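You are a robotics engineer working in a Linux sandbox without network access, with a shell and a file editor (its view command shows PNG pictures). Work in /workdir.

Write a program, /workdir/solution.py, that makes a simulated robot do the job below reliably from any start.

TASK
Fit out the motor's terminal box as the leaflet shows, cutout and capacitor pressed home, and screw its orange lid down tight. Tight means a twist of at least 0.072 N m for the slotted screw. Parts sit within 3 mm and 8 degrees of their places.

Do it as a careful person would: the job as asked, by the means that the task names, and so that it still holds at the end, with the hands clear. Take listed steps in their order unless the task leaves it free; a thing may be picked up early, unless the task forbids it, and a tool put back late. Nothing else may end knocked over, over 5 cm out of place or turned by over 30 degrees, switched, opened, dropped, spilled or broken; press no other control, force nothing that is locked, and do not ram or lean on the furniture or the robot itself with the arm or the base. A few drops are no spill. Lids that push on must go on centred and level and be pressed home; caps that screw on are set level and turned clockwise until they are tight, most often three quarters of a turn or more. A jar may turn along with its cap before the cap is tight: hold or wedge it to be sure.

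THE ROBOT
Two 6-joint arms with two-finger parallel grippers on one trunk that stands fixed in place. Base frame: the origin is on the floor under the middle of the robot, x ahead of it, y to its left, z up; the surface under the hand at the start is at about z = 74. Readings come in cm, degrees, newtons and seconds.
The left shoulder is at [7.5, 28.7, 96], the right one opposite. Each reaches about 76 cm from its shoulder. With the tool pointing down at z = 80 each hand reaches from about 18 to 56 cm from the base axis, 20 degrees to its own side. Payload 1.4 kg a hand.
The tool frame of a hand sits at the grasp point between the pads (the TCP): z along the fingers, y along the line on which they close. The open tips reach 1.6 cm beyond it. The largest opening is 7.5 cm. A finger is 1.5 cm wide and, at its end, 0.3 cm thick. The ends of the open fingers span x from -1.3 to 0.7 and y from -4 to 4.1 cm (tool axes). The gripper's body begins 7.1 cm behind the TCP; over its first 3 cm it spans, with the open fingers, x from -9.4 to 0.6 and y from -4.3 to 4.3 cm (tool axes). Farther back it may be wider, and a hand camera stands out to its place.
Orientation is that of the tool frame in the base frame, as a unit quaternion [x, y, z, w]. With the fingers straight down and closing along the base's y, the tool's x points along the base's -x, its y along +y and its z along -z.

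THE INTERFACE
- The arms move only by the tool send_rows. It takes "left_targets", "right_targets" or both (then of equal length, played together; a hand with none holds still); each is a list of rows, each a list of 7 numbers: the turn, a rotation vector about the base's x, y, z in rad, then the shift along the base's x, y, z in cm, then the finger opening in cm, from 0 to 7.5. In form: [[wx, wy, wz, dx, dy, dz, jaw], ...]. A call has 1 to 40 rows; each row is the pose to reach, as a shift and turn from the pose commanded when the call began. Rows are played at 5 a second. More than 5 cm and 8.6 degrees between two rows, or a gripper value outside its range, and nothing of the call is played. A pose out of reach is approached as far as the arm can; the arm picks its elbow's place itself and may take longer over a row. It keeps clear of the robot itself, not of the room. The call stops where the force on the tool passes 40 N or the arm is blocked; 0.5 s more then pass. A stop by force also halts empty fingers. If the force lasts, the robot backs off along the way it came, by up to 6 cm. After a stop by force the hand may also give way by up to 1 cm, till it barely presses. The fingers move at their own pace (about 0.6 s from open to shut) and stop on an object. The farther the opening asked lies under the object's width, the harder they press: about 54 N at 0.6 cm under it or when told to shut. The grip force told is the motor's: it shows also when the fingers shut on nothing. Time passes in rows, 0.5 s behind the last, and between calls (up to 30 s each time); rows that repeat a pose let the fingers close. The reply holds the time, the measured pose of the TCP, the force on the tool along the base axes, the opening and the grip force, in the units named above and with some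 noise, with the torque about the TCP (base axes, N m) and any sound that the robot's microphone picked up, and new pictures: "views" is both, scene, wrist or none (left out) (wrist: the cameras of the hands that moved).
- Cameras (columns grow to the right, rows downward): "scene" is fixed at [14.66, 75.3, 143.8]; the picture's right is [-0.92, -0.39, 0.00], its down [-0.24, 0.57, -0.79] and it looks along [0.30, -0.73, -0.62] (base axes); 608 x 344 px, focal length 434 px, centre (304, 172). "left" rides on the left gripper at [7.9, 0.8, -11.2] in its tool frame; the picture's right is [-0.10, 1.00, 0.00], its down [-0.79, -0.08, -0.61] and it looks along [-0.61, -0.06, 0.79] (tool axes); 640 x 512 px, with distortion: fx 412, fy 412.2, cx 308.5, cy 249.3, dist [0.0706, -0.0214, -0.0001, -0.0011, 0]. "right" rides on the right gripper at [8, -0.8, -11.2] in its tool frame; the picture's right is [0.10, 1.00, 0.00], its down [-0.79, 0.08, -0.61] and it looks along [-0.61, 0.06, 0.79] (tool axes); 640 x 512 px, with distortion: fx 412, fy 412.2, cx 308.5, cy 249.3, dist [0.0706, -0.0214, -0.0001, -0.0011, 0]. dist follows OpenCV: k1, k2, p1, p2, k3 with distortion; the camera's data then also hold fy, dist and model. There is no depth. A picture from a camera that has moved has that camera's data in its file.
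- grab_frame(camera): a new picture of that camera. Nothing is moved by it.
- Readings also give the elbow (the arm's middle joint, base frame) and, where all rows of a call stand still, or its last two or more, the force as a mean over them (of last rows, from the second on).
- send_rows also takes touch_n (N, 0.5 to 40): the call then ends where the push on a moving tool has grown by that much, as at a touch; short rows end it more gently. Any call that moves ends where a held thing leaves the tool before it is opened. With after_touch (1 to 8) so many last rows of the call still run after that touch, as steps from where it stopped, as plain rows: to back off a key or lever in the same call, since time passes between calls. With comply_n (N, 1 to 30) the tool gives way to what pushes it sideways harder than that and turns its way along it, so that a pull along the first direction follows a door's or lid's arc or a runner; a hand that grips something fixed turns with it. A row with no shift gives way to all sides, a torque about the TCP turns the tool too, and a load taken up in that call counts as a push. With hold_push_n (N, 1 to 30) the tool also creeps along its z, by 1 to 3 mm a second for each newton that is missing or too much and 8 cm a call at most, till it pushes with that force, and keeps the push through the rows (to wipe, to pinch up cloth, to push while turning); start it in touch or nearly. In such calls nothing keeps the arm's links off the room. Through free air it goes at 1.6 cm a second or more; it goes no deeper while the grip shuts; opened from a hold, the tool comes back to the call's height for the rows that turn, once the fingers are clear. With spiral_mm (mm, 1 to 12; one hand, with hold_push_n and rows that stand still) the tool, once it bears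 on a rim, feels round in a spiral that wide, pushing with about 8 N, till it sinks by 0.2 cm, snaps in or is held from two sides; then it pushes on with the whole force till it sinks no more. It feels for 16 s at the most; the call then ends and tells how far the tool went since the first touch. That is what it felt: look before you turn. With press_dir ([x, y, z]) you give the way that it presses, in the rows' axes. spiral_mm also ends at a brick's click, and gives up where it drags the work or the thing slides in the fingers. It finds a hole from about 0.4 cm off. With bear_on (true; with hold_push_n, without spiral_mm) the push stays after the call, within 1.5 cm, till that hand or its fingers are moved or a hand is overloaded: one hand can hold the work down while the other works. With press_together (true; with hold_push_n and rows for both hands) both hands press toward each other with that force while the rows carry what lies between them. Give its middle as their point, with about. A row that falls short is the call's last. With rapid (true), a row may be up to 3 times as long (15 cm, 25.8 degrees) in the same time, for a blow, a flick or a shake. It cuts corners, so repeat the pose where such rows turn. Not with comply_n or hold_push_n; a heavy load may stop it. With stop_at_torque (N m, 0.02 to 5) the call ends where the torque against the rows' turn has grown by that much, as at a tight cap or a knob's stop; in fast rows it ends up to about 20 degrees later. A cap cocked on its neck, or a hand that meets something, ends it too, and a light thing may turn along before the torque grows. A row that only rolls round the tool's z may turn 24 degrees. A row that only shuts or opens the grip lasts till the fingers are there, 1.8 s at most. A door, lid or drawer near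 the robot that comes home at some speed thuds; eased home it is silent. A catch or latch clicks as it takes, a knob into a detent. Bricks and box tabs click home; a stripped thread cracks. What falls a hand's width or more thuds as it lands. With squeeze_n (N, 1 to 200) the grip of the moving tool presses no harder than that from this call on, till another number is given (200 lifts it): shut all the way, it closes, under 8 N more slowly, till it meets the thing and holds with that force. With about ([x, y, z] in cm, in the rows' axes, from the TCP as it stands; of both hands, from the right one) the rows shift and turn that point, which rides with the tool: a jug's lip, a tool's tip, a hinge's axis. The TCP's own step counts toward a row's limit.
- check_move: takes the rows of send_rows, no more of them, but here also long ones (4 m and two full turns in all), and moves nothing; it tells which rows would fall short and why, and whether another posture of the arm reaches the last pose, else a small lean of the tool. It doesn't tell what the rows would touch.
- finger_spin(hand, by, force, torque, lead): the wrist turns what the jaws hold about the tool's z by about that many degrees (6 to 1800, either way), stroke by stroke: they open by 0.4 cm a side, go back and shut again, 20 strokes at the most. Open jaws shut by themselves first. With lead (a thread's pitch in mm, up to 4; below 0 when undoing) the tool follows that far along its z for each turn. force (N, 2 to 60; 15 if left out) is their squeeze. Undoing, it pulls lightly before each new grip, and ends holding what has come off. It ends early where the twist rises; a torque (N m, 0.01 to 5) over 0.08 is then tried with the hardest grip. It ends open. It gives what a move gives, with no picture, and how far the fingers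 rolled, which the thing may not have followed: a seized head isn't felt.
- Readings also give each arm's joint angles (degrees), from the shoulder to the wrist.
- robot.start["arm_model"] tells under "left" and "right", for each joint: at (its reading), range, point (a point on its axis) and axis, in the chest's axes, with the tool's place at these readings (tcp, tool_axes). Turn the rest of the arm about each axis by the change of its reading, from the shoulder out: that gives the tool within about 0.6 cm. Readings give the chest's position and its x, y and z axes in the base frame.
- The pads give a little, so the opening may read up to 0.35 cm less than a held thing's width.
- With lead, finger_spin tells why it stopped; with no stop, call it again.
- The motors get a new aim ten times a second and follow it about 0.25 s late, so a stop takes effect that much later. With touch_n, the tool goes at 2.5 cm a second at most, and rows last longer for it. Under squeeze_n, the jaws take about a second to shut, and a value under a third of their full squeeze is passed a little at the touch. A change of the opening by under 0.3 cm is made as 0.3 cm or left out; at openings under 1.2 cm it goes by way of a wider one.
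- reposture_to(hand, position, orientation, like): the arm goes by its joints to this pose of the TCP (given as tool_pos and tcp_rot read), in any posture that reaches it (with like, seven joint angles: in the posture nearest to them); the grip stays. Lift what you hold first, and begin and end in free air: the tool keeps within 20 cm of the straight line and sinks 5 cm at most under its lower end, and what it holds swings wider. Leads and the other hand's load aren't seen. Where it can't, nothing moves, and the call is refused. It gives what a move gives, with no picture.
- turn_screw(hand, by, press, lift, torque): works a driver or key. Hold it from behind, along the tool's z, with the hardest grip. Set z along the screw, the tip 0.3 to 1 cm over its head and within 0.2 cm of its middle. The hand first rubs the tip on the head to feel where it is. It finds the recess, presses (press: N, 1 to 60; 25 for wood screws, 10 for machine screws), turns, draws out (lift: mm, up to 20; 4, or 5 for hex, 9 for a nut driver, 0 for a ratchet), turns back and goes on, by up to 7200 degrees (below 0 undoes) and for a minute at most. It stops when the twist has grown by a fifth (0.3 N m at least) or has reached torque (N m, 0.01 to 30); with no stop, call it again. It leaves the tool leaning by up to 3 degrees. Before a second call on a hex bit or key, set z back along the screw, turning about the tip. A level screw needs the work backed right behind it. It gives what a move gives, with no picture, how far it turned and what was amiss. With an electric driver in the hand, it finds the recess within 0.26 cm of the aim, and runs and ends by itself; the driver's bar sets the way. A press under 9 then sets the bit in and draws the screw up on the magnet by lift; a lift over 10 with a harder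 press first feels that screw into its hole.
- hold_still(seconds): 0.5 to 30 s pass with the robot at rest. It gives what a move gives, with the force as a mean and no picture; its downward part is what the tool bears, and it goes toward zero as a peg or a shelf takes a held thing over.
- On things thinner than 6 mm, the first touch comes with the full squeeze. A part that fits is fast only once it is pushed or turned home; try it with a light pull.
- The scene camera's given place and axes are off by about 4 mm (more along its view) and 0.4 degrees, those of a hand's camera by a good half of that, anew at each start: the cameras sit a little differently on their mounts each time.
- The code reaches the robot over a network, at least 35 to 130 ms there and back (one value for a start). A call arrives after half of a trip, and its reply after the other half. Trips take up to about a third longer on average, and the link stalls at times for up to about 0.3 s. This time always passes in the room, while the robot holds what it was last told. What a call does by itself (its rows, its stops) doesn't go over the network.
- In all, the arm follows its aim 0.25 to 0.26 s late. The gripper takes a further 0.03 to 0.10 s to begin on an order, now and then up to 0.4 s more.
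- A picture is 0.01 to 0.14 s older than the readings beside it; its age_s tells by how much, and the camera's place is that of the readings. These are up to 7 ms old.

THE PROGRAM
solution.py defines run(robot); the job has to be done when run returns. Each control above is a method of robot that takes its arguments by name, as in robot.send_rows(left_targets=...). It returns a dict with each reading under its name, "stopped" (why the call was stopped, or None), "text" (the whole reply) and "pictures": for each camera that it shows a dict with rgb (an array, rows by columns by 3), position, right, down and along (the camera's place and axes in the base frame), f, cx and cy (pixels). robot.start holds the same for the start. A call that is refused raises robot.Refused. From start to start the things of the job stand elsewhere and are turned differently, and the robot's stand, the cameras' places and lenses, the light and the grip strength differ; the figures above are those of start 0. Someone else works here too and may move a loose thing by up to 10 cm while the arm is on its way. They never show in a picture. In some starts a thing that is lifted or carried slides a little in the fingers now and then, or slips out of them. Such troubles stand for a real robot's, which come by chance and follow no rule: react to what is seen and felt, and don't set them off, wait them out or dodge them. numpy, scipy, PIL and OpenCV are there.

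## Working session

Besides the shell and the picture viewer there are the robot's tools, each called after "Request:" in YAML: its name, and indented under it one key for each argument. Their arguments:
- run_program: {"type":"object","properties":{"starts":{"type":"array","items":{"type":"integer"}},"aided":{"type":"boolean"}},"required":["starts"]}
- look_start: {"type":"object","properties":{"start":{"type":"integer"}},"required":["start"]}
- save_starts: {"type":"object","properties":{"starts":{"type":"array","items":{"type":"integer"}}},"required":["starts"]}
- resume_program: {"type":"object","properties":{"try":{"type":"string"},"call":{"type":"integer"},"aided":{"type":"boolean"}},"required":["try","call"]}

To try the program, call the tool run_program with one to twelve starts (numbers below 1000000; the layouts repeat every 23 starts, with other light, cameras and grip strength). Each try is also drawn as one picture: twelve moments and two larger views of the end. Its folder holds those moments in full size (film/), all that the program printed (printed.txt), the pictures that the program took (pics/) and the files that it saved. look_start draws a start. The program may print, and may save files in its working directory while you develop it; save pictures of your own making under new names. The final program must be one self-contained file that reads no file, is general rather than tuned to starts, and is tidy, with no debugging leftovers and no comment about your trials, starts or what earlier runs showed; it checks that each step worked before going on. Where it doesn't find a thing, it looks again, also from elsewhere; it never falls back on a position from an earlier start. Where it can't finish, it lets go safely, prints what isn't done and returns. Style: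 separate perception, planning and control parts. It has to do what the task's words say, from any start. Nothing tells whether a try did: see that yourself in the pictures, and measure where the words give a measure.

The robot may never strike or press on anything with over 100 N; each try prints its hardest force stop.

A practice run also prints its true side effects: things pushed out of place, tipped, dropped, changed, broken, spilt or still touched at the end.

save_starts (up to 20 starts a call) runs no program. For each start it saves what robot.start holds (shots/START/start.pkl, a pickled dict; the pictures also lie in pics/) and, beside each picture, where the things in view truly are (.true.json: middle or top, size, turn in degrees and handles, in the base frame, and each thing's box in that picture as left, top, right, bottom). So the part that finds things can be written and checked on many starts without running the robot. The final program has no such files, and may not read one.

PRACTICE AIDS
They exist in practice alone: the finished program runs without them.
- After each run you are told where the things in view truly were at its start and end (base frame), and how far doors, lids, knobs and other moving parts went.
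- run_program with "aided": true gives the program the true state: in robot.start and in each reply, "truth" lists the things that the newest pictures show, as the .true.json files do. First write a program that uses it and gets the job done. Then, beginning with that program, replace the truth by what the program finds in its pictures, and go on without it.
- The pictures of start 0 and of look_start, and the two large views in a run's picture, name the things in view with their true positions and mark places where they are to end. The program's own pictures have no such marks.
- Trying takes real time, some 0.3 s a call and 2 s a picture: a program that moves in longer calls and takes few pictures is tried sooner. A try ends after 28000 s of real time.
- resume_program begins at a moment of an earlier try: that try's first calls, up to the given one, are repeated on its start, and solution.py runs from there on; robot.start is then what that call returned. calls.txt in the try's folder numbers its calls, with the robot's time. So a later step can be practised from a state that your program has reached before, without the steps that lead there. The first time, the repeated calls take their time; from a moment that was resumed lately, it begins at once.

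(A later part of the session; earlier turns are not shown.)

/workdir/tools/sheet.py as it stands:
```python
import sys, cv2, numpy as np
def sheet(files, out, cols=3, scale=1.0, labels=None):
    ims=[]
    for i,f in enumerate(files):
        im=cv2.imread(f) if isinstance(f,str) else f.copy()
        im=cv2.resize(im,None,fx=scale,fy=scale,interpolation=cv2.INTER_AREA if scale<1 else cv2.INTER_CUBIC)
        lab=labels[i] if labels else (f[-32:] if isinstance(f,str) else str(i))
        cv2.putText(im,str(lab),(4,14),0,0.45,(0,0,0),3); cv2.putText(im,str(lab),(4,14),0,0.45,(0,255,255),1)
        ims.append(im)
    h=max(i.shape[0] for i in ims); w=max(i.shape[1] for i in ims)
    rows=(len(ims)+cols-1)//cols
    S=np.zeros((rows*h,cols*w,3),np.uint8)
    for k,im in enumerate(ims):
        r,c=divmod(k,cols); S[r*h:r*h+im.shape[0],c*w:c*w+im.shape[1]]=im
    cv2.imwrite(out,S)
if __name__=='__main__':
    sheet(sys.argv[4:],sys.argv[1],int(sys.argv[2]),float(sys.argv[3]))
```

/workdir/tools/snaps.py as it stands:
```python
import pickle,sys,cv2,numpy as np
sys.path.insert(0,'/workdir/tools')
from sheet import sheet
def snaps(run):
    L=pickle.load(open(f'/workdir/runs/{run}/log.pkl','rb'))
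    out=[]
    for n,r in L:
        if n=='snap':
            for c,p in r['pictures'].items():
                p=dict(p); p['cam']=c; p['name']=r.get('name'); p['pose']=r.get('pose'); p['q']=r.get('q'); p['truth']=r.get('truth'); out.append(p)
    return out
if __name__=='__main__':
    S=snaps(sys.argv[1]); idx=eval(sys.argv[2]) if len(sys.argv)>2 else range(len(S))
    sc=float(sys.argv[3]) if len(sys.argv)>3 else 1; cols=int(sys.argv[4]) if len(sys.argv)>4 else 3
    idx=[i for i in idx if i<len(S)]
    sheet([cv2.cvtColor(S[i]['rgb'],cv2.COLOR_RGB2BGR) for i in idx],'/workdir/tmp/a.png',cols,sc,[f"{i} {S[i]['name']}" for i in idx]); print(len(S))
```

```bash
cd /workdir; ls; ls src dev tools runs; wc -l src/* dev/*; cat src/10_geometry.py
```

```text
dev
pics
runs
shots
solution.py
src
start0
tmp
tools
dev:
__pycache__
akin.py
boxobs.py
edge.py
ex.py
fitbox.py
kin.py
lib.py
vis0.py

runs:
002_start1
004_start0
005_start2
006_start0
007_start0
008_start2
009_start0
009_start4
010_start0
010_start4
011_start0
011_start11
011_start13
011_start2
011_start4

src:
10_geometry.py
20_shapes.py
30_vision.py

tools:
plot.py
sheet.py
snaps.py
    161 src/10_geometry.py
    105 src/20_shapes.py
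    187 src/30_vision.py
      0 dev/__pycache__
     37 dev/akin.py
     25 dev/boxobs.py
     73 dev/edge.py
     70 dev/ex.py
     40 dev/fitbox.py
     40 dev/kin.py
     15 dev/lib.py
     30 dev/vis0.py
    783 total
import cv2
import numpy as np
from scipy.spatial import ConvexHull
from scipy.spatial.transform import Rotation

# ======================================================================================
# Geometry. Lengths are in cm; poses are 4 x 4 matrices.
# ======================================================================================

HANDS = ("left", "right")
DOWN = np.diag([-1.0, 1.0, -1.0])
UP = np.array([0.0, 0.0, 1.0])
TABLE_Z = 74.0


def axis_turn(axis, angle):
    """Rotation matrices about a coordinate axis, for an angle or an array of them (rad)."""
    angle = np.asarray(angle, float)
    out = np.zeros(angle.shape + (3, 3))
    i, j = (axis + 1) % 3, (axis + 2) % 3
    out[..., axis, axis] = 1
    out[..., i, i] = out[..., j, j] = np.cos(angle)
    out[..., j, i] = np.sin(angle)
    out[..., i, j] = -np.sin(angle)
    return out


def rx(degrees):
    return axis_turn(0, np.radians(degrees))


def ry(degrees):
    return axis_turn(1, np.radians(degrees))


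def rz(degrees):
    return axis_turn(2, np.radians(degrees))


def exp_rot(vector):
    return cv2.Rodrigues(np.asarray(vector, float))[0]


def log_rot(matrix):
    return Rotation.from_matrix(matrix).as_rotvec()


def frame(rot=np.eye(3), pos=(0, 0, 0)):
    rot, pos = np.asarray(rot, float), np.asarray(pos, float)
    out = np.zeros(np.broadcast_shapes(rot.shape[:-2], pos.shape[:-1]) + (4, 4))
    out[..., :3, :3] = rot
    out[..., :3, 3] = pos
    out[..., 3, 3] = 1
    return out


def shift(x=0.0, y=0.0, z=0.0):
    return frame(pos=(x, y, z))


def inverse(pose):
    rot = np.swapaxes(pose[..., :3, :3], -1, -2)
    return frame(rot, -(rot @ pose[..., :3, 3:])[..., 0])


def apply(pose, points):
    return np.asarray(points, float) @ np.swapaxes(pose[..., :3, :3], -1, -2) + pose[..., None, :3, 3]


def twist(pose):
    """A pose as six numbers: its rotation vector, then its position."""
    return np.r_[log_rot(pose[:3, :3]), pose[:3, 3]]


def from_twist(values):
    return frame(exp_rot(values[:3]), values[3:6])


def angle_between(pose_a, pose_b):
    cosine = (np.sum(pose_a[..., :3, :3] * pose_b[..., :3, :3], axis=(-1, -2)) - 1) / 2
    return np.degrees(np.arccos(np.clip(cosine, -1, 1)))


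def heading(vector):
    return np.degrees(np.arctan2(vector[1], vector[0]))


def wrap(degrees, period=360.0):
    return (degrees + period / 2) % period - period / 2


def unit(vector):
    return vector / (np.linalg.norm(vector, axis=-1, keepdims=True) + 1e-12)


def nearest_rotation(matrix):
    u, _, vt = np.linalg.svd(matrix)
    return u @ vt


# ======================================================================================
# Kinematics of an arm. Joints: base turn, shoulder, elbow, wrist pitch, wrist yaw, roll.
# ======================================================================================

ARM_BASE = {"left": np.array([6.0, 30.0, 96.0]), "right": np.array([6.0, -30.0, 96.0])}
SHOULDER_OUT, UPPER_ARM, WRIST_LINK = 2.0, 26.4, 7.41
FOREARM = np.array([-6.0, 0.0, 24.5])
WRIST_TO_TCP = np.array([4.4, 0.0, 16.62])
JOINT_LOW = np.radians([-145.0, -80.0, 20.0, -88.0, -88.0, -118.0])
JOINT_HIGH = np.radians([145.0, 118.0, 175.0, 88.0, 88.0, 118.0])
JOINT_STIFFNESS = np.array([80.0, 80.0, 80.0, 10.0, 10.0, 10.0])


def chain(hand, q):
    """The tool's pose, the joints' axes and a point on each, for one or many postures."""
    q = np.asarray(q, float)
    base = axis_turn(2, q[..., 0])
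    shoulder = ARM_BASE[hand] + base[..., :, 0] * SHOULDER_OUT
    elbow = shoulder + (base @ axis_turn(1, q[..., 1]))[..., :, 2] * UPPER_ARM
    pitch_joint = elbow + base @ axis_turn(1, q[..., 1] + q[..., 2]) @ FOREARM
    pitched = base @ axis_turn(1, q[..., 1] + q[..., 2] + q[..., 3] - np.pi)
    wrist = pitch_joint - pitched[..., :, 2] * WRIST_LINK
    yawed = pitched @ axis_turn(0, q[..., 4])
    rot = yawed @ axis_turn(2, q[..., 5]) @ DOWN
    side = base[..., :, 1]
    axes = np.stack([base[..., :, 2], side, side, side, pitched[..., :, 0], yawed[..., :, 2]], -2)
    points = np.stack([ARM_BASE[hand] + 0 * wrist, shoulder, elbow, pitch_joint, wrist, wrist], -2)
    return frame(rot, wrist + rot @ WRIST_TO_TCP), axes, points


def forward(hand, q):
    return chain(hand, q)[0]


def jacobian(hand, q):
    """Rows: the tool's turn (rad), then the TCP's shift (cm), for each joint."""
    tool, axes, points = chain(hand, q)
    return np.vstack([axes.T, np.cross(axes, tool[:3, 3] - points).T])


def solve_joints(hand, tool):
    """Elbow-up joint angles for one or many tool poses; the elbow is straight where out of reach."""
    rot = tool[..., :3, :3]
    wrist = tool[..., :3, 3] - rot @ WRIST_TO_TCP - ARM_BASE[hand]
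    turn = np.arctan2(wrist[..., 1], wrist[..., 0])
    local = axis_turn(2, -turn) @ rot @ DOWN
    pitch = np.arctan2(local[..., 0, 2], local[..., 2, 2])
    out = np.hypot(wrist[..., 0], wrist[..., 1]) - SHOULDER_OUT + WRIST_LINK * np.sin(pitch)
    up = wrist[..., 2] + WRIST_LINK * np.cos(pitch)
    fore = np.linalg.norm(FOREARM)
    bend = np.arccos(np.clip((out**2 + up**2 - UPPER_ARM**2 - fore**2) / (2 * UPPER_ARM * fore), -1, 1))
    shoulder = np.arctan2(out, up) - np.arctan2(fore * np.sin(bend), UPPER_ARM + fore * np.cos(bend))
    elbow = bend + np.arctan2(-FOREARM[0], FOREARM[2])
    yaw = -np.arcsin(np.clip(local[..., 1, 2], -1, 1))
    roll = np.arctan2(local[..., 1, 0], local[..., 1, 1])
    return np.stack([turn, shoulder, elbow, pitch + np.pi - shoulder - elbow, yaw, roll], -1)


def joint_room(q):
    """Degrees left to the nearest joint limit; negative where the posture is impossible."""
    return np.degrees(np.minimum(q - JOINT_LOW, JOINT_HIGH - q).min(-1))wc: dev/__pycache__: Is a directory
```

```bash
cd /workdir; cat src/20_shapes.py src/30_vision.py
```

```text
# ======================================================================================
# Shapes of the things, as unions of convex solids with some sharp inner edges.
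# ======================================================================================


def cuboid(x0, x1, y0, y1, z0, z1):
    return np.array([(x, y, z) for x in (x0, x1) for y in (y0, y1) for z in (z0, z1)], float)


def rod(axis, centre, *sections, sides=24):
    """A body of revolution about a coordinate axis; each section is (place along it, radius)."""
    angle = np.arange(sides) * 2 * np.pi / sides
    rings = [np.c_[np.full(sides, at), r * np.cos(angle), r * np.sin(angle)] for at, r in sections]
    return np.roll(np.vstack(rings), axis, axis=1) + centre


def line(a, b, spacing=0.35):
    """Samples of a straight edge; each row is a point and the edge's direction."""
    a, b = np.array(a, float), np.array(b, float)
    count = max(2, int(np.linalg.norm(b - a) / spacing))
    along = (np.arange(count)[:, None] + 0.5) / count
    return np.c_[a + along * (b - a), np.tile(unit(b - a), (count, 1))]


def outline(corners, spacing=0.35):
    return np.vstack([line(a, b, spacing) for a, b in zip(corners, np.roll(corners, -1, 0))])


def rectangle(x, y, z, half_x, half_y, spacing=0.35):
    signs = np.array([(-1, -1, 0), (1, -1, 0), (1, 1, 0), (-1, 1, 0)])
    return outline(signs * (half_x, half_y, 0) + (x, y, z), spacing)


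def cuboid_edges(half_x, half_y, z0, z1, spacing=0.2):
    posts = [line((i * half_x, j * half_y, z0), (i * half_x, j * half_y, z1), spacing) for i, j in CORNERS]
    return np.vstack(posts + [rectangle(0, 0, z, half_x, half_y, spacing) for z in (z0, z1)])


def circle(x, y, z, radius, count=10):
    angle = np.arange(count) * 2 * np.pi / count
    cos, sin = np.cos(angle), np.sin(angle)
    return np.c_[x + radius * cos, y + radius * sin, np.full(count, z), -sin, cos, 0 * cos]


class Shape:
    def __init__(self, solids, edges=(), spacing=0.15):
        self.solids = [np.asarray(s, float) for s in solids]
        self.faces = [np.unique(ConvexHull(s).equations.round(6), axis=0) for s in self.solids]
        self.edges = np.vstack(edges) if len(edges) else np.zeros((0, 6))
        self.points = np.vstack(self.solids)
        self.spacing = spacing

    def hides(self, points, eye, skin=0.03):
        """Which points (own frame) lie inside or behind this shape, seen from the eye."""
        ray = eye - points
        length = np.linalg.norm(ray, axis=1)
        ray = ray / length[:, None]
        hidden = np.zeros(len(points), bool)
        for faces in self.faces:
            slope = ray @ faces[:, :3].T
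            reach = -(points @ faces[:, :3].T + faces[:, 3] + skin) / np.where(slope == 0, 1e-12, slope)
            enter = np.where(slope < 0, reach, 0).max(1)
            hidden |= np.maximum(enter, 0) < np.minimum(np.where(slope >= 0, reach, np.inf).min(1), length)
        return hidden


CORNERS = ((-1, -1), (-1, 1), (1, -1), (1, 1))

# The box's frame: origin in the middle of the rim, y along the motor's shaft towards the fan, z up.
BOX_X, BOX_Y, BOX_WALL, BOX_HEIGHT, BOX_FLOOR = 5.2, 6.4, 0.3, 2.7, -2.1
RIM_Z = TABLE_Z + 14.6
HOLES = np.array([(4.3 * i, 5.5 * j, 0.0) for i, j in CORNERS])
NOTCH_HALF, NOTCH_DEPTH = 0.75, 1.6
SOCKET = np.array([-3.0, -2.7, -1.5])
PEGS = np.array([-3.0, 2.2, BOX_FLOOR])
CLIPS = np.array([0.8, 0.0, -1.9])


def box_shape():
    a, b, wall, low = BOX_X, BOX_Y, BOX_WALL, -BOX_HEIGHT
    solids = [
        cuboid(-a, a, -b, b, low, BOX_FLOOR),
        cuboid(-a, wall - a, -b, b, low, 0),
        cuboid(a - wall, a, -b, b, low, 0),
        cuboid(-a, a, b - wall, b, low, 0),
        cuboid(-a, -NOTCH_HALF, -b, wall - b, low, 0),
        cuboid(NOTCH_HALF, a, -b, wall - b, low, 0),
        cuboid(-a, a, -b, wall - b, low, -NOTCH_DEPTH),
    ]
    edges = [line((-a, b, 0), (a, b, 0)), line((-3.8, b - wall, 0), (3.8, b - wall, 0))]
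    edges += [rectangle(*SOCKET, 0.9, 1.1, 0.25)]
    for s in (-1, 1):
        edges += [line((s * a, -b, 0), (s * a, b, 0)), line((s * (a - wall), -5, 0), (s * (a - wall), 5, 0))]
        edges += [line((s * 1.2, -b, 0), (s * a, -b, 0)), line((s * 1.2, wall - b, 0), (s * 3.8, wall - b, 0))]
        edges += [circle(SOCKET[0], SOCKET[1] + s * 0.5, SOCKET[2], 0.2, 8)]
        for side in (1.0, 1.8):
            edges += [line((CLIPS[0] - 1.2, s * side, CLIPS[2]), (CLIPS[0] + 1.2, s * side, CLIPS[2]))]
    for x, y, _ in HOLES:
        edges += [circle(x, y, -0.05, 0.6, 14), circle(x, y, -0.05, 0.26)]
    return Shape(solids, edges, 0.4)


BOX = box_shape()


# ======================================================================================
# Perception: pictures, and fitting shapes to them.
# ======================================================================================


class View:
    """A picture with the camera's pose in the base frame and a mask of what the own hand hides."""

    def __init__(self, picture):
        self.rgb = np.ascontiguousarray(picture["rgb"])
        self.image = cv2.GaussianBlur(self.rgb.astype(np.float32), (0, 0), 0.7)
        self.size = np.array(self.rgb.shape[1::-1])
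        self.focal = np.array([picture["f"], picture.get("fy", picture["f"])], float)
        self.centre = np.array([picture["cx"], picture["cy"]], float)
        self.dist = np.array(picture.get("dist", np.zeros(5)), float)
        axes = np.array([picture["right"], picture["down"], picture["along"]], float).T
        self.pose = frame(nearest_rotation(axes), picture["position"])
        self.blind = np.zeros(self.rgb.shape[:2], bool)

    def lens(self, local):
        """Pixels of points given in the camera's frame."""
        xy = np.clip(local[..., :2] / np.maximum(local[..., 2:], 0.5), -1.6, 1.6)
        x, y = xy[..., 0], xy[..., 1]
        k1, k2, p1, p2, k3 = self.dist
        r2 = x * x + y * y
        radial = 1 + r2 * (k1 + r2 * (k2 + r2 * k3))
        bent = [x * radial + 2 * p1 * x * y + p2 * (r2 + 2 * x * x), y * radial + p1 * (r2 + 2 * y * y) + 2 * p2 * x * y]
        return np.stack(bent, -1) * self.focal + self.centre

    def project(self, points, pose=np.eye(4)):
        return self.lens(apply(inverse(self.pose) @ pose, points))

    def rays(self, pixels):
        pixels = np.asarray(pixels, float).reshape(-1, 2)
        local = np.c_[(pixels - self.centre) / self.focal, np.ones(len(pixels))]
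        for _ in range(5):
            local[:, :2] += (pixels - self.lens(local)) / self.focal
        return unit(local @ self.pose[:3, :3].T)

    def on_level(self, pixels, z):
        rays = self.rays(pixels)
        return self.pose[:3, 3] + rays * (z - self.pose[2, 3]) / np.minimum(rays[:, 2:], -1e-3)

    def inside(self, pixels, border=3):
        return np.all((pixels > border) & (pixels < self.size - 1 - border), axis=-1)

    def lookup(self, mask, pixels):
        at = np.clip(np.round(pixels).astype(int), 0, self.size - 1)
        return mask[at[..., 1], at[..., 0]]

    def sees(self, pixels, border=3):
        return self.inside(pixels, border) & ~self.lookup(self.blind, pixels)

    def paint(self, shape, pose, grow=0):
        """The mask that a shape covers."""
        mask = np.zeros(self.rgb.shape[:2], np.uint8)
        for solid in shape.solids:
            hull = cv2.convexHull(self.project(solid, pose).astype(np.float32))
            cv2.fillConvexPoly(mask, np.round(hull * 16).astype(np.int32), 1, shift=4)
        return grown(mask, grow)


def grown(mask, pixels):
    """A mask widened by so many pixels, or narrowed if the number is negative."""
    if pixels == 0:
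        return mask > 0
    disc = cv2.getStructuringElement(cv2.MORPH_ELLIPSE, (2 * abs(pixels) + 1,) * 2)
    return (cv2.dilate if pixels > 0 else cv2.erode)(mask.astype(np.uint8), disc) > 0


def sample(image, pixels):
    at = np.asarray(pixels, np.float32)
    return cv2.remap(image, at[..., 0], at[..., 1], cv2.INTER_LINEAR, borderMode=cv2.BORDER_REPLICATE)


def silhouette(view, shape, pose):
    """Samples of the shape's outer contour, directed so that their normals point outwards."""
    hulls, samples = [], []
    for solid in shape.solids:
        flat = view.project(solid, pose)
        order = cv2.convexHull(flat.astype(np.float32), returnPoints=False).ravel()
        hulls.append(flat[order])
        loop = solid[np.r_[order, order[0]]]
        steps = np.diff(loop, axis=0)
        ends = np.r_[0, np.cumsum(np.linalg.norm(steps, axis=1))]
        at = np.arange(shape.spacing / 2, ends[-1], shape.spacing)
        side = np.searchsorted(ends, at) - 1
        along = unit(steps[side])
        samples.append(np.c_[loop[side] + along * (at - ends[side])[:, None], along])
    samples = np.vstack(samples)
    pixels, normals = pixels_and_normals(view, samples, pose)
    probe = pixels + 1.5 * normals
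    free = np.ones(len(samples), bool)
    for hull in hulls:
        steps = np.roll(hull, -1, 0) - hull
        offset = probe[:, None] - hull
        free &= (steps[:, 0] * offset[..., 1] - steps[:, 1] * offset[..., 0]).min(1) < 0
    return samples[free]


def pixels_and_normals(view, samples, pose):
    pixels = view.project(samples[:, :3], pose)
    along = unit(view.project(samples[:, :3] + 0.01 * samples[:, 3:], pose) - pixels)
    return pixels, along[:, ::-1] * (1, -1)


def find_edges(image, pixels, normals, reach):
    """Offset and strength of the best edge on each normal: any in a colour image, a falling one in a map."""
    steps = np.arange(-reach - 1.5, reach + 1.51, 0.5)
    across = pixels[:, None] + steps[None, :, None] * normals[:, None]
    along = (normals[:, ::-1] * (1, -1))[:, None]
    values = sum(sample(image, across + k * along) for k in (-1, 0, 1)) / 3
    change = values[:, :-2] - values[:, 2:]
    slope = np.linalg.norm(change, axis=2) if image.ndim == 3 else 255 * change
    steps = steps[1:-1]
    peak = (slope[:, 1:-1] >= slope[:, :-2]) & (slope[:, 1:-1] > slope[:, 2:])
    merit = np.where(peak, np.sqrt(np.clip(slope[:, 1:-1], 0, 60)) * np.exp(-((steps[1:-1] / reach) ** 2)), 0)
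    best, row = merit.argmax(1) + 1, np.arange(len(pixels))
    before, at, after = slope[row, best - 1], slope[row, best], slope[row, best + 1]
    fine = np.clip(0.5 * (before - after) / np.minimum(before - 2 * at + after, -1e-6), -1, 1)
    return steps[best] + 0.5 * fine, np.where(merit.max(1) > 0, at, 0)


class Fit:
    """A shape's pose, with what the picture told about it (an information matrix in the shape's axes)."""

    def __init__(self, pose, information=np.zeros((6, 6)), share=0.0, count=0):
        self.pose, self.information, self.share, self.count = pose, information, share, count


def belief(turn, place):
    """An information matrix from uncertainties about three axes (degrees) and along them (cm)."""
    return np.diag(1 / np.r_[np.radians(np.broadcast_to(turn, 3)), np.broadcast_to(place, 3)] ** 2)


def fit_shape(view, shape, pose, prior, reaches, region=None, covered=None, anchor=None):
    """Moves a shape till its edges lie on the picture's, or its contour on that of a region map."""
    anchor = pose if anchor is None else anchor
    image = view.image if region is None else region
    result = Fit(pose)
    for reach in reaches:
        samples = silhouette(view, shape, pose)
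        if region is None and len(shape.edges):
            eye = (inverse(pose) @ view.pose)[:3, 3]
            inner = shape.edges[~shape.hides(shape.edges[:, :3], eye)]
            samples = np.vstack([samples, inner])
        pixels, normals = pixels_and_normals(view, samples, pose)
        usable = view.sees(pixels)
        if covered is not None:
            usable &= ~view.lookup(covered, pixels)
        if usable.sum() < 8:
            return Fit(pose)
        points, pixels, normals = samples[usable, :3], pixels[usable], normals[usable]
        offset, strength = find_edges(image, pixels, normals, reach)
        found, scale = pixels + offset[:, None] * normals, max(0.5, reach / 4)
        for _ in range(4):
            now = view.project(points, pose)
            miss = np.sum((found - now) * normals, 1)
            nudged = [view.project(points, pose @ from_twist(step)) for step in 1e-3 * np.eye(6)]
            slope = np.stack([np.sum((n - now) * normals, 1) for n in nudged], 1) * 1e3
            weight = (strength > 5) * np.minimum(strength / 15, 1) / (1 + (miss / scale) ** 2) / (2 * scale) ** 2
            information = slope.T @ (slope * weight[:, None])
            pull = slope.T @ (weight * miss) - prior @ twist(inverse(anchor) @ pose)
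            pose = pose @ from_twist(np.linalg.solve(information + prior, pull))
        good = (strength > 5) & (np.abs(miss) < 2 * scale)
        result = Fit(pose, information, good.mean(), int(good.sum()))
    return result


def redness(view):
    """A soft map of the box's red and the lid's orange."""
    red, green, blue = np.moveaxis(view.image, 2, 0)
    return np.clip(((red - (green + blue) / 2) / (red + 15) - 0.33) / 0.12, 0, 1)


def best_shift(view, shape, pose, region, reach):
    """The pose moved across the line of sight to where the shape covers the region best."""
    step, pad = 3, reach // 3
    vote = np.where(view.blind, 0, 2 * region - 1).astype(np.float32)[::step, ::step]
    mask = view.paint(shape, pose)[::step, ::step].astype(np.float32)
    score = cv2.matchTemplate(np.pad(vote, pad), mask, cv2.TM_CCORR)
    move = (np.array(cv2.minMaxLoc(score)[3]) - pad) * step
    here = view.project(pose[None, :3, 3])
    before, after = view.rays(np.vstack([here, here + move]))
    return frame(pose[:3, :3], pose[:3, 3] + (after - before) * np.linalg.norm(pose[:3, 3] - view.pose[:3, 3]))
```

```bash
cd /workdir; cat dev/ex.py dev/lib.py dev/boxobs.py; cat solution.py
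```

```text
import numpy as np, pickle, time
from kin import *
np.set_printoptions(precision=2,suppress=True,linewidth=170)
class X:
    def __init__(s,robot):
        s.r=robot; s.last=robot.start; s.log=[]
        st=robot.start
        if 'arm_model' not in st: st=pickle.load(open('/workdir/shots/0/start.pkl','rb'))
        s.arm={h:Arm(st,h) for h in('left','right')}
        s.jaw={h:min(7.5,s.last[h+'_opening']) for h in s.arm}
        s.cmd={h:s.pose(h) for h in s.arm}
    def pose(s,h,r=None):
        r=r or s.last
        return T(Rot.from_quat(r[h+'_tcp_rot']).as_matrix(),r[h+'_tool_pos'])
    def q(s,h): return np.radians(np.array(s.last[h+'_joint angles'])[[0,1,3,4,5,6]])
    def rec(s,name,r):
        s.last={**s.last,**r}; s.log.append((name,r)); return r
    def move(s,h,G,jaw=None,step=3.0,deg=7.0,hold=0,**kw):
        A=s.cmd[h]; jaw=s.jaw[h] if jaw is None else jaw
        w=lg(G[:3,:3]@A[:3,:3].T); d=G[:3,3]-A[:3,3]
        n=int(max(1,np.ceil(np.linalg.norm(d)/step),np.ceil(np.degrees(np.linalg.norm(w))/deg)))
        n=min(n,40-hold)
        rows=[[*(w*k/n),*(d*k/n),jaw] for k in list(range(1,n+1))+[n]*hold]
        r=s.rec('move',s.r.send_rows(**{h+'_targets':np.array(rows).tolist()},**kw))
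        s.jaw[h]=jaw
        s.cmd[h]=G.copy() if not r['stopped'] else s.pose(h)
        P=s.pose(h)
        print(h,'move t',r['time'],'to',G[:3,3],'err',P[:3,3]-G[:3,3],np.degrees(lg(P[:3,:3]@G[:3,:3].T)),'F',r[h+'_force'],'open',r[h+'_opening'],r['stopped'])
        return r
    def snap(s,c,name=''):
        r=s.r.grab_frame(camera=c); r['pose']={h:s.pose(h) for h in s.arm}; r['q']={h:s.q(h) for h in s.arm}; r['name']=name
        s.log.append(('snap',r)); return r
    def save(s): pickle.dump(s.log,open('log.pkl','wb'))
    def goto(s,h,G,jaw=None,q=None,quiet=False,**kw):
        a=s.arm[h]; A=s.cmd[h]; jaw=s.jaw[h] if jaw is None else jaw
        q0,_=a.ik(A,s.q(h))
        if q is None:
            q,e=solve(a,G,q0)
            if e>0.05: print('unreachable',G[:3,3]); return None
        n=2
        while True:
            P=[a.fk(q0+(q-q0)*k/n) for k in range(n+1)]
            if all(np.linalg.norm(P[k+1][:3,3]-P[k][:3,3])<4 and np.degrees(np.linalg.norm(lg(P[k+1][:3,:3]@P[k][:3,:3].T)))<8 for k in range(n)): break
            n+=1
        P=P[1:]
        while P:
            part,P=P[:18],P[18:]
            A=s.cmd[h]
            rows=[[*lg(p[:3,:3]@A[:3,:3].T),*(p[:3,3]-A[:3,3]),jaw] for p in part]
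            r=s.rec('move',s.r.send_rows(**{h+'_targets':np.array(rows).tolist()},**kw))
            s.cmd[h]=part[-1] if not r['stopped'] else s.pose(h)
            if r['stopped']: break
        s.jaw[h]=jaw
        Pm=s.pose(h)
        if not quiet: print(h,'goto t',r['time'],'to',G[:3,3],'err',Pm[:3,3]-G[:3,3],np.degrees(lg(Pm[:3,:3]@G[:3,:3].T)),'F',r[h+'_force'],r['stopped'], note(r))
        return r
def note(r):
    return ' | '.join(l for l in r['text'].split('\n') if not any(l.startswith(p) for p in ('time:','left_','right_','chest','left joints','right joints')))
def solve(a,G,q0):
    best=(None,1e9)
    d=G[:3,3]-a.pt[0]; q1=np.arctan2(d[1],d[0])*a.ax[0][2]
    for q in [q0]+[np.array([q1,.6,1.2,1.0,1.57,r]) for r in(0,-1.5,1.5)]:
        q,e=a.ik(G,q)
        if e<best[1]: best=(q,e)
        if e<0.01: break
    return best
def toolR(head,tilt,roll):
    """head: direction of the lean (deg), tilt from vertical, roll about the vertical-equivalent z"""
    return Rz(head)@Ry(-tilt)@Rz(roll)@DOWN
def truth(r,name): return [t for t in r['truth'] if name in t['name']]
import glob,sys
sys.path[:0]=['/workdir/tools','/workdir/dev']
for _f in sorted(glob.glob('/workdir/src/*.py')): exec(compile(open(_f).read(),_f,'exec'))
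np.set_printoptions(precision=2,suppress=True,linewidth=170)
def overlay(view,items,sc=2,crop=None,gamma=1):
    im=cv2.resize((255*(view.rgb[...,::-1]/255.)**gamma).astype(np.uint8),None,fx=sc,fy=sc,interpolation=cv2.INTER_CUBIC)
    for k,(shape,pose) in enumerate(items):
        s=silhouette(view,shape,pose); eye=(inverse(pose)@view.pose)[:3,3]
        if len(shape.edges): s=np.vstack([s,shape.edges[~shape.hides(shape.edges[:,:3],eye)]])
        for u in (view.project(s[:,:3],pose)+.5)*sc-.5:
            if np.abs(u).max()<1e4: cv2.circle(im,tuple(int(v) for v in (u*16).round()),10,[(0,255,0),(255,255,0),(255,0,255)][k%3],-1,cv2.LINE_AA,4)
    if crop is not None:
        u,v,w,h=crop; u=int(np.clip(u-w//2,0,view.size[0]-w)); v=int(np.clip(v-h//2,0,view.size[1]-h))
        im=im[int(v*sc):int((v+h)*sc),int(u*sc):int((u+w)*sc)]
    return im
from lib import *
from snaps import snaps
import pickle,time
m={}
m['left']=np.zeros((512,640),np.uint8)
cv2.fillPoly(m['left'],[np.array([(194,198),(218,198),(222,450),(322,450),(322,390),(425,380),(408,178),(436,178),(500,272),(640,360),(640,512),(0,512),(0,395),(130,274)])],1)
m['right']=np.zeros((512,640),np.uint8)
cv2.fillPoly(m['right'],[np.array([(186,178),(210,178),(190,385),(310,395),(310,450),(405,450),(405,196),(432,196),(500,280),(640,400),(640,512),(0,512),(0,340),(130,245)])],1)
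out={}
for s in (2,4,11,13,0):
    S=snaps(f'011_start{s}')
    mt=[t for p in S for t in p['truth'] if 'motor' in t['name']][0]
    W=frame(rz(mt['yaw']+90),[*mt['centre'][:2],88.6])@shift(0,.9,0); out[s]=dict(W=W,obs=[])
    t0=time.time()
    for p in S:
        v=View(p); v.blind=m[p['cam']]>0; red=redness(v)
        P=best_shift(v,BOX,W,red,70)
        f=fit_shape(v,BOX,P,belief(3,2),(16,10,6,4),red)
        f=fit_shape(v,BOX,f.pose,belief(3,2),(4,3,2,2))
        out[s]['obs'].append((p['cam'],p['pose'][p['cam']],v.pose,f.pose,f.information,f.share,f.count))
    print(s,(time.time()-t0)/len(S),np.array([o[5] for o in out[s]['obs']]))
    for h in HANDS:
        E=np.array([np.r_[np.degrees(log_rot(o[3][:3,:3]@W[:3,:3].T)),o[3][:3,3]-W[:3,3]] for o in out[s]['obs'] if o[0]==h])
        if len(E): print(h,E.mean(0),E.std(0))
pickle.dump(out,open('/workdir/tmp/boxobs.pkl','wb'))
import sys,os
sys.path.insert(0,'/workdir/dev')
def run(robot):
    from ex import X,T,Ry,Rz,Rx,DOWN,np,toolR,solve,truth,note,lg,inv
    import akin,pickle,time
    x=X(robot); t0=time.time()
    m=truth(robot.start,'motor')[0]; c=np.array(m['centre']); c[2]=88.6; yaw=m['yaw']+90
    rng=np.random.default_rng(1)
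    for h in ('left','right'):
        home=x.cmd[h].copy(); b=akin.BASE[h]
        d=c-b; hd=np.degrees(np.arctan2(d[1],d[0]))
        if np.hypot(*d[:2])>65: continue
        o='right' if h=='left' else 'left'
        x.goto(o,T(toolR(0,10,0),[28,-38 if o=='right' else 38,103]),quiet=True)
        n=0
        lim=np.radians([[-140,-80,10,-85,-85,-115],[140,110,170,86,85,115]])
        for k in range(20000):
            R=Rz(hd+rng.uniform(-60,60))@Ry(-rng.uniform(-5,55))@Rz(rng.uniform(-110,110))@DOWN
            cam=T(R)@T(np.array([[-.097,-.787,-.61],[.995,-.078,-.06],[0,-.612,.79]]),[7.9,.8,-11.2])
            dist=rng.uniform(19,34); ray=np.array([rng.uniform(-.1,.1),rng.uniform(-.35,-.1),1]); ray/=np.linalg.norm(ray)
            p=c-cam[:3,:3]@ray*dist-cam[:3,3]
            G=T(R,p); q=akin.ik(h,G)
            if np.linalg.norm(akin.fk(h,q)[:3,3]-p)>.01 or (q<lim[0]).any() or (q>lim[1]).any(): continue
            pts=np.array([[0,0,1.6],[7.9,0,-11.2],[-9.4,6,-7],[-9.4,-6,-7],[0,6,-7],[0,-6,-7]])@R.T+p
            if pts[:,2].min()<94 or (cam[:3,:3]@ray)[2]>-.55: continue
            if pts[:,0].min()<22 and pts[:,2].min()<97: continue
            L=(pts-c)@Rz(yaw)
            if ((np.hypot(L[:,0]-9.5,L[:,1]-24)<9)&(pts[:,2]<100)).any() or L[:,0].max()>20: continue
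            if n:
                qa=akin.ik(h,x.cmd[h]); Z=[(np.array([[0,0,1.6],[7.9,0,-11.2],[-9.4,6,-7],[-9.4,-6,-7]])@g[:3,:3].T+g[:3,3])[:,2].min() for g in [akin.fk(h,qa+(q-qa)*t) for t in np.linspace(0,1,9)]]
                if min(Z)<93.5: continue
            if x.goto(h,G,quiet=True): x.snap(h,'box'); n+=1
            if n>=22: break
        x.goto(h,T(toolR(0,10,0),[28,38 if o=='right' else -38,103]),quiet=True)
    x.save()
```

View /workdir/start0/pics/000_scene.png

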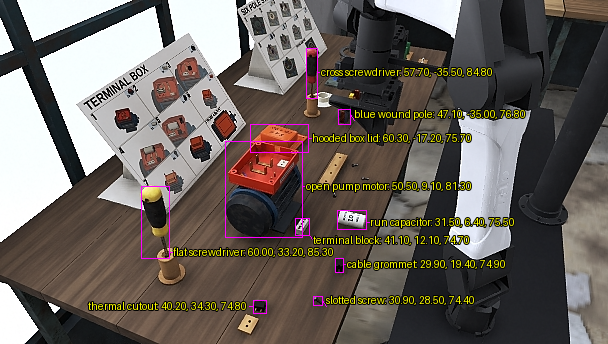

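```bash
cd /workdir; cat dev/akin.py tools/snaps.py; cat shots/0/pics/000_scene.true.json | head -c 3500; ls shots/0/pics
```

```text
import numpy as np
from kin import *
BASE={'left':np.array([6.0,30.0,96.0]),'right':np.array([6.0,-30.0,96.0])}
def rot(ax,a):
    a=np.asarray(a,float); R=np.zeros(a.shape+(3,3)); i,j=(ax+1)%3,(ax+2)%3
    R[...,ax,ax]=1; R[...,i,i]=R[...,j,j]=np.cos(a); R[...,j,i]=np.sin(a); R[...,i,j]=-np.sin(a); return R
def fk(h,q,full=False):
    R1=rot(2,q[0]); p2=BASE[h]+R1@[2.0,0,0]
    p3=p2+R1@rot(1,q[1])@[0,0,26.4]
    p4=p3+R1@rot(1,q[1]+q[2])@[-6,0,24.5]
    R4=R1@rot(1,q[1]+q[2]+q[3]-np.pi); W=p4+R4@[0,0,-7.41]
    R5=R4@rot(0,q[4]); R=R5@rot(2,q[5])@DOWN
    G=T(R,W+R@[4.4,0,16.62])
    if not full: return G
    A=np.array([[0,0,1],R1[:,1],R1[:,1],R1[:,1],R4[:,0],R5[:,2]]); P=np.array([BASE[h],p2,p3,p4,W,W])
    return G,A,P
def jac(h,q):
    G,A,P=fk(h,q,True); return np.r_[np.cross(A,G[:3,3]-P).T,A.T]
def ik(h,G):
    R=G[:3,:3]; W=G[:3,3]-R@[4.4,0,16.62]-BASE[h]
    a=np.arctan2(W[1],W[0]); Q=rot(2,-a)@R@DOWN
    b=-np.arcsin(Q[1,2]); f=np.arctan2(Q[0,2],Q[2,2]); c=np.arctan2(Q[1,0],Q[1,1])
    r=np.hypot(W[0],W[1])-2+7.41*np.sin(f); z=W[2]+7.41*np.cos(f)
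    L=np.hypot(24.5,6); e=np.arccos(np.clip((r*r+z*z-26.4**2-L*L)/(2*26.4*L),-1,1))
    q2=np.arctan2(r,z)-np.arctan2(L*np.sin(e),26.4+L*np.cos(e)); q3=e+np.arctan2(6,24.5)
    return np.array([a,q2,q3,f+np.pi-q2-q3,b,c])
def qread(h,r):
    j=np.radians(r[h+'_joint angles']); s=1 if h=='left' else -1
    return np.array([-s*j[0],j[1],j[3],j[4],s*(j[5]-np.pi/2),s*j[6]])
def pose(h,r): return T(Rot.from_quat(r[h+'_tcp_rot']).as_matrix(),r[h+'_tool_pos'])
def est(h,r):
    q=qread(h,r); P=pose(h,r)
    for _ in range(2):
        J=jac(h,q); G=fk(h,q)
        A=np.r_[J[:3]/.007,J[3:]/.001,np.eye(6)/.0006]; b=np.r_[(P[:3,3]-G[:3,3])/.007,lg(P[:3,:3]@G[:3,:3].T)/.001,(qread(h,r)-q)/.0006]
        q=q+np.linalg.lstsq(A,b,rcond=None)[0]
    return q
import pickle,sys,cv2,numpy as np
sys.path.insert(0,'/workdir/tools')
from sheet import sheet
def snaps(run):
    L=pickle.load(open(f'/workdir/runs/{run}/log.pkl','rb'))
    out=[]
    for n,r in L:
        if n=='snap':
            for c,p in r['pictures'].items():
                p=dict(p); p['cam']=c; p['name']=r.get('name'); p['pose']=r.get('pose'); p['q']=r.get('q'); p['truth']=r.get('truth'); out.append(p)
    return out
if __name__=='__main__':
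    S=snaps(sys.argv[1]); idx=eval(sys.argv[2]) if len(sys.argv)>2 else range(len(S))
    sc=float(sys.argv[3]) if len(sys.argv)>3 else 1; cols=int(sys.argv[4]) if len(sys.argv)>4 else 3
    idx=[i for i in idx if i<len(S)]
    sheet([cv2.cvtColor(S[i]['rgb'],cv2.COLOR_RGB2BGR) for i in idx],'/workdir/tmp/a.png',cols,sc,[f"{i} {S[i]['name']}" for i in idx]); print(len(S))
{"time_s": 0.0, "things": [{"name": "terminal block", "centre": [41.1, 12.1, 74.7], "size": [3.8, 1.6, 1.5], "yaw": 88.0, "tilt": 0, "foot_top_z": [74.0, 75.5], "box": [295, 218, 309, 235]}, {"name": "cable grommet", "centre": [29.9, 19.4, 74.9], "size": [1.4, 2.1, 1.9], "yaw": -162.0, "tilt": 0, "foot_top_z": [74.0, 75.9], "box": [335, 258, 343, 272]}, {"name": "hooded box lid", "centre": [60.3, -17.2, 75.7], "size": [12.8, 10.4, 3.4], "yaw": 174.0, "tilt": 0, "foot_top_z": [74.0, 77.4], "box": [250, 124, 308, 152]}, {"name": "thermal cutout", "centre": [40.2, 34.3, 74.8], "size": [2.0, 1.6, 1.9], "yaw": -170.0, "tilt": 90, "foot_top_z": [74.0, 75.6], "box": [253, 300, 266, 313]}, {"name": "run capacitor", "centre": [31.5, 6.4, 75.5], "size": [6.2, 2.9, 2.9], "yaw": 4.0, "tilt": 0, "foot_top_z": [74.0, 76.9], "box": [337, 210, 366, 229]}, {"name": "slotted screw", "centre": [30.9, 28.5, 74.4], "size": [0.9, 0.9, 1.8], "yaw": 167.0, "tilt": 79, "foot_top_z": [73.7, 75.0], "box": [313, 296, 322, 305]}, {"name": "slotted screw", "centre": [38.1, -1.2, 74.4], "size": [0.9, 0.9, 1.8], "yaw": -68.0, "tilt": 79, "foot_top_z": [73.7, 75.0]}, {"name": "slotted screw", "centre": [32.9, -10.1, 74.3], "size": [0.9, 0.9, 1.8], "yaw": 148.0, "tilt": 80, "foot_top_z": [73.6, 75.1]}, {"name": "slotted screw", "centre": [37.0, -14.5, 74.3], "size": [0.9, 0.9, 1.8], "yaw": 166.0, "tilt": 80, "foot_top_z": [73.6, 75.1]},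 {"name": "open pump motor", "centre": [50.5, 9.1, 81.3], "size": [21.8, 13.0, 14.6], "yaw": -90.0, "tilt": 0, "foot_top_z": [74.0, 88.6], "box": [225, 141, 302, 237]}, {"name": "blue wound pole", "centre": [40.1, -35.0, 76.8], "size": [3.2, 3.2, 5.7], "yaw": 0.0, "tilt": 0, "foot_top_z": [74.0, 79.7]}, {"name": "blue wound pole", "centre": [47.1, -35.0, 76.8], "size": [3.2, 3.2, 5.7], "yaw": 0.0, "tilt": 0, "foot_top_z": [74.0, 79.7], "box": [338, 109, 350, 124]}, {"name": "cross screwdriver", "centre": [57.7, -35.5, 84.8], "size": [20.4, 3.4, 3.1], "yaw": -107.0, "tilt": 87, "foot_top_z": [74.5, 95.1], "handles": [[57.8, -35.1, 90.5]], "box": [306, 48, 317, 98]}, {"name": "yellow wound pole", "centre": [40.1, -42.0, 76.8], "size": [3.2, 3.2, 5.7], "yaw": 0.0, "tilt": 0, "foot_top_z": [74.0, 79.7]}, {"name": "yellow wound pole", "centre": [47.1, -42.0, 76.8], "size": [3.2, 3.2, 5.7], "yaw": 0.0, "tilt": 0, "foot_top_z": [74.0, 79.7]}, {"name": "flat screwdriver", "centre": [60.0, 33.2, 85.3], "size": [21.4, 3.4, 3.1], "yaw": -86.0, "tilt": 88, "foot_top_z": [74.6, 96.1], "handles": [[60.0, 33.4, 91.3]], "box": [141, 186, 169, 258]}]}000_left.json
000_left.png
000_left.true.json
000_right.json
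000_right.png
000_right.true.json
000_scene.json
000_scene.png
000_scene.true.json
```

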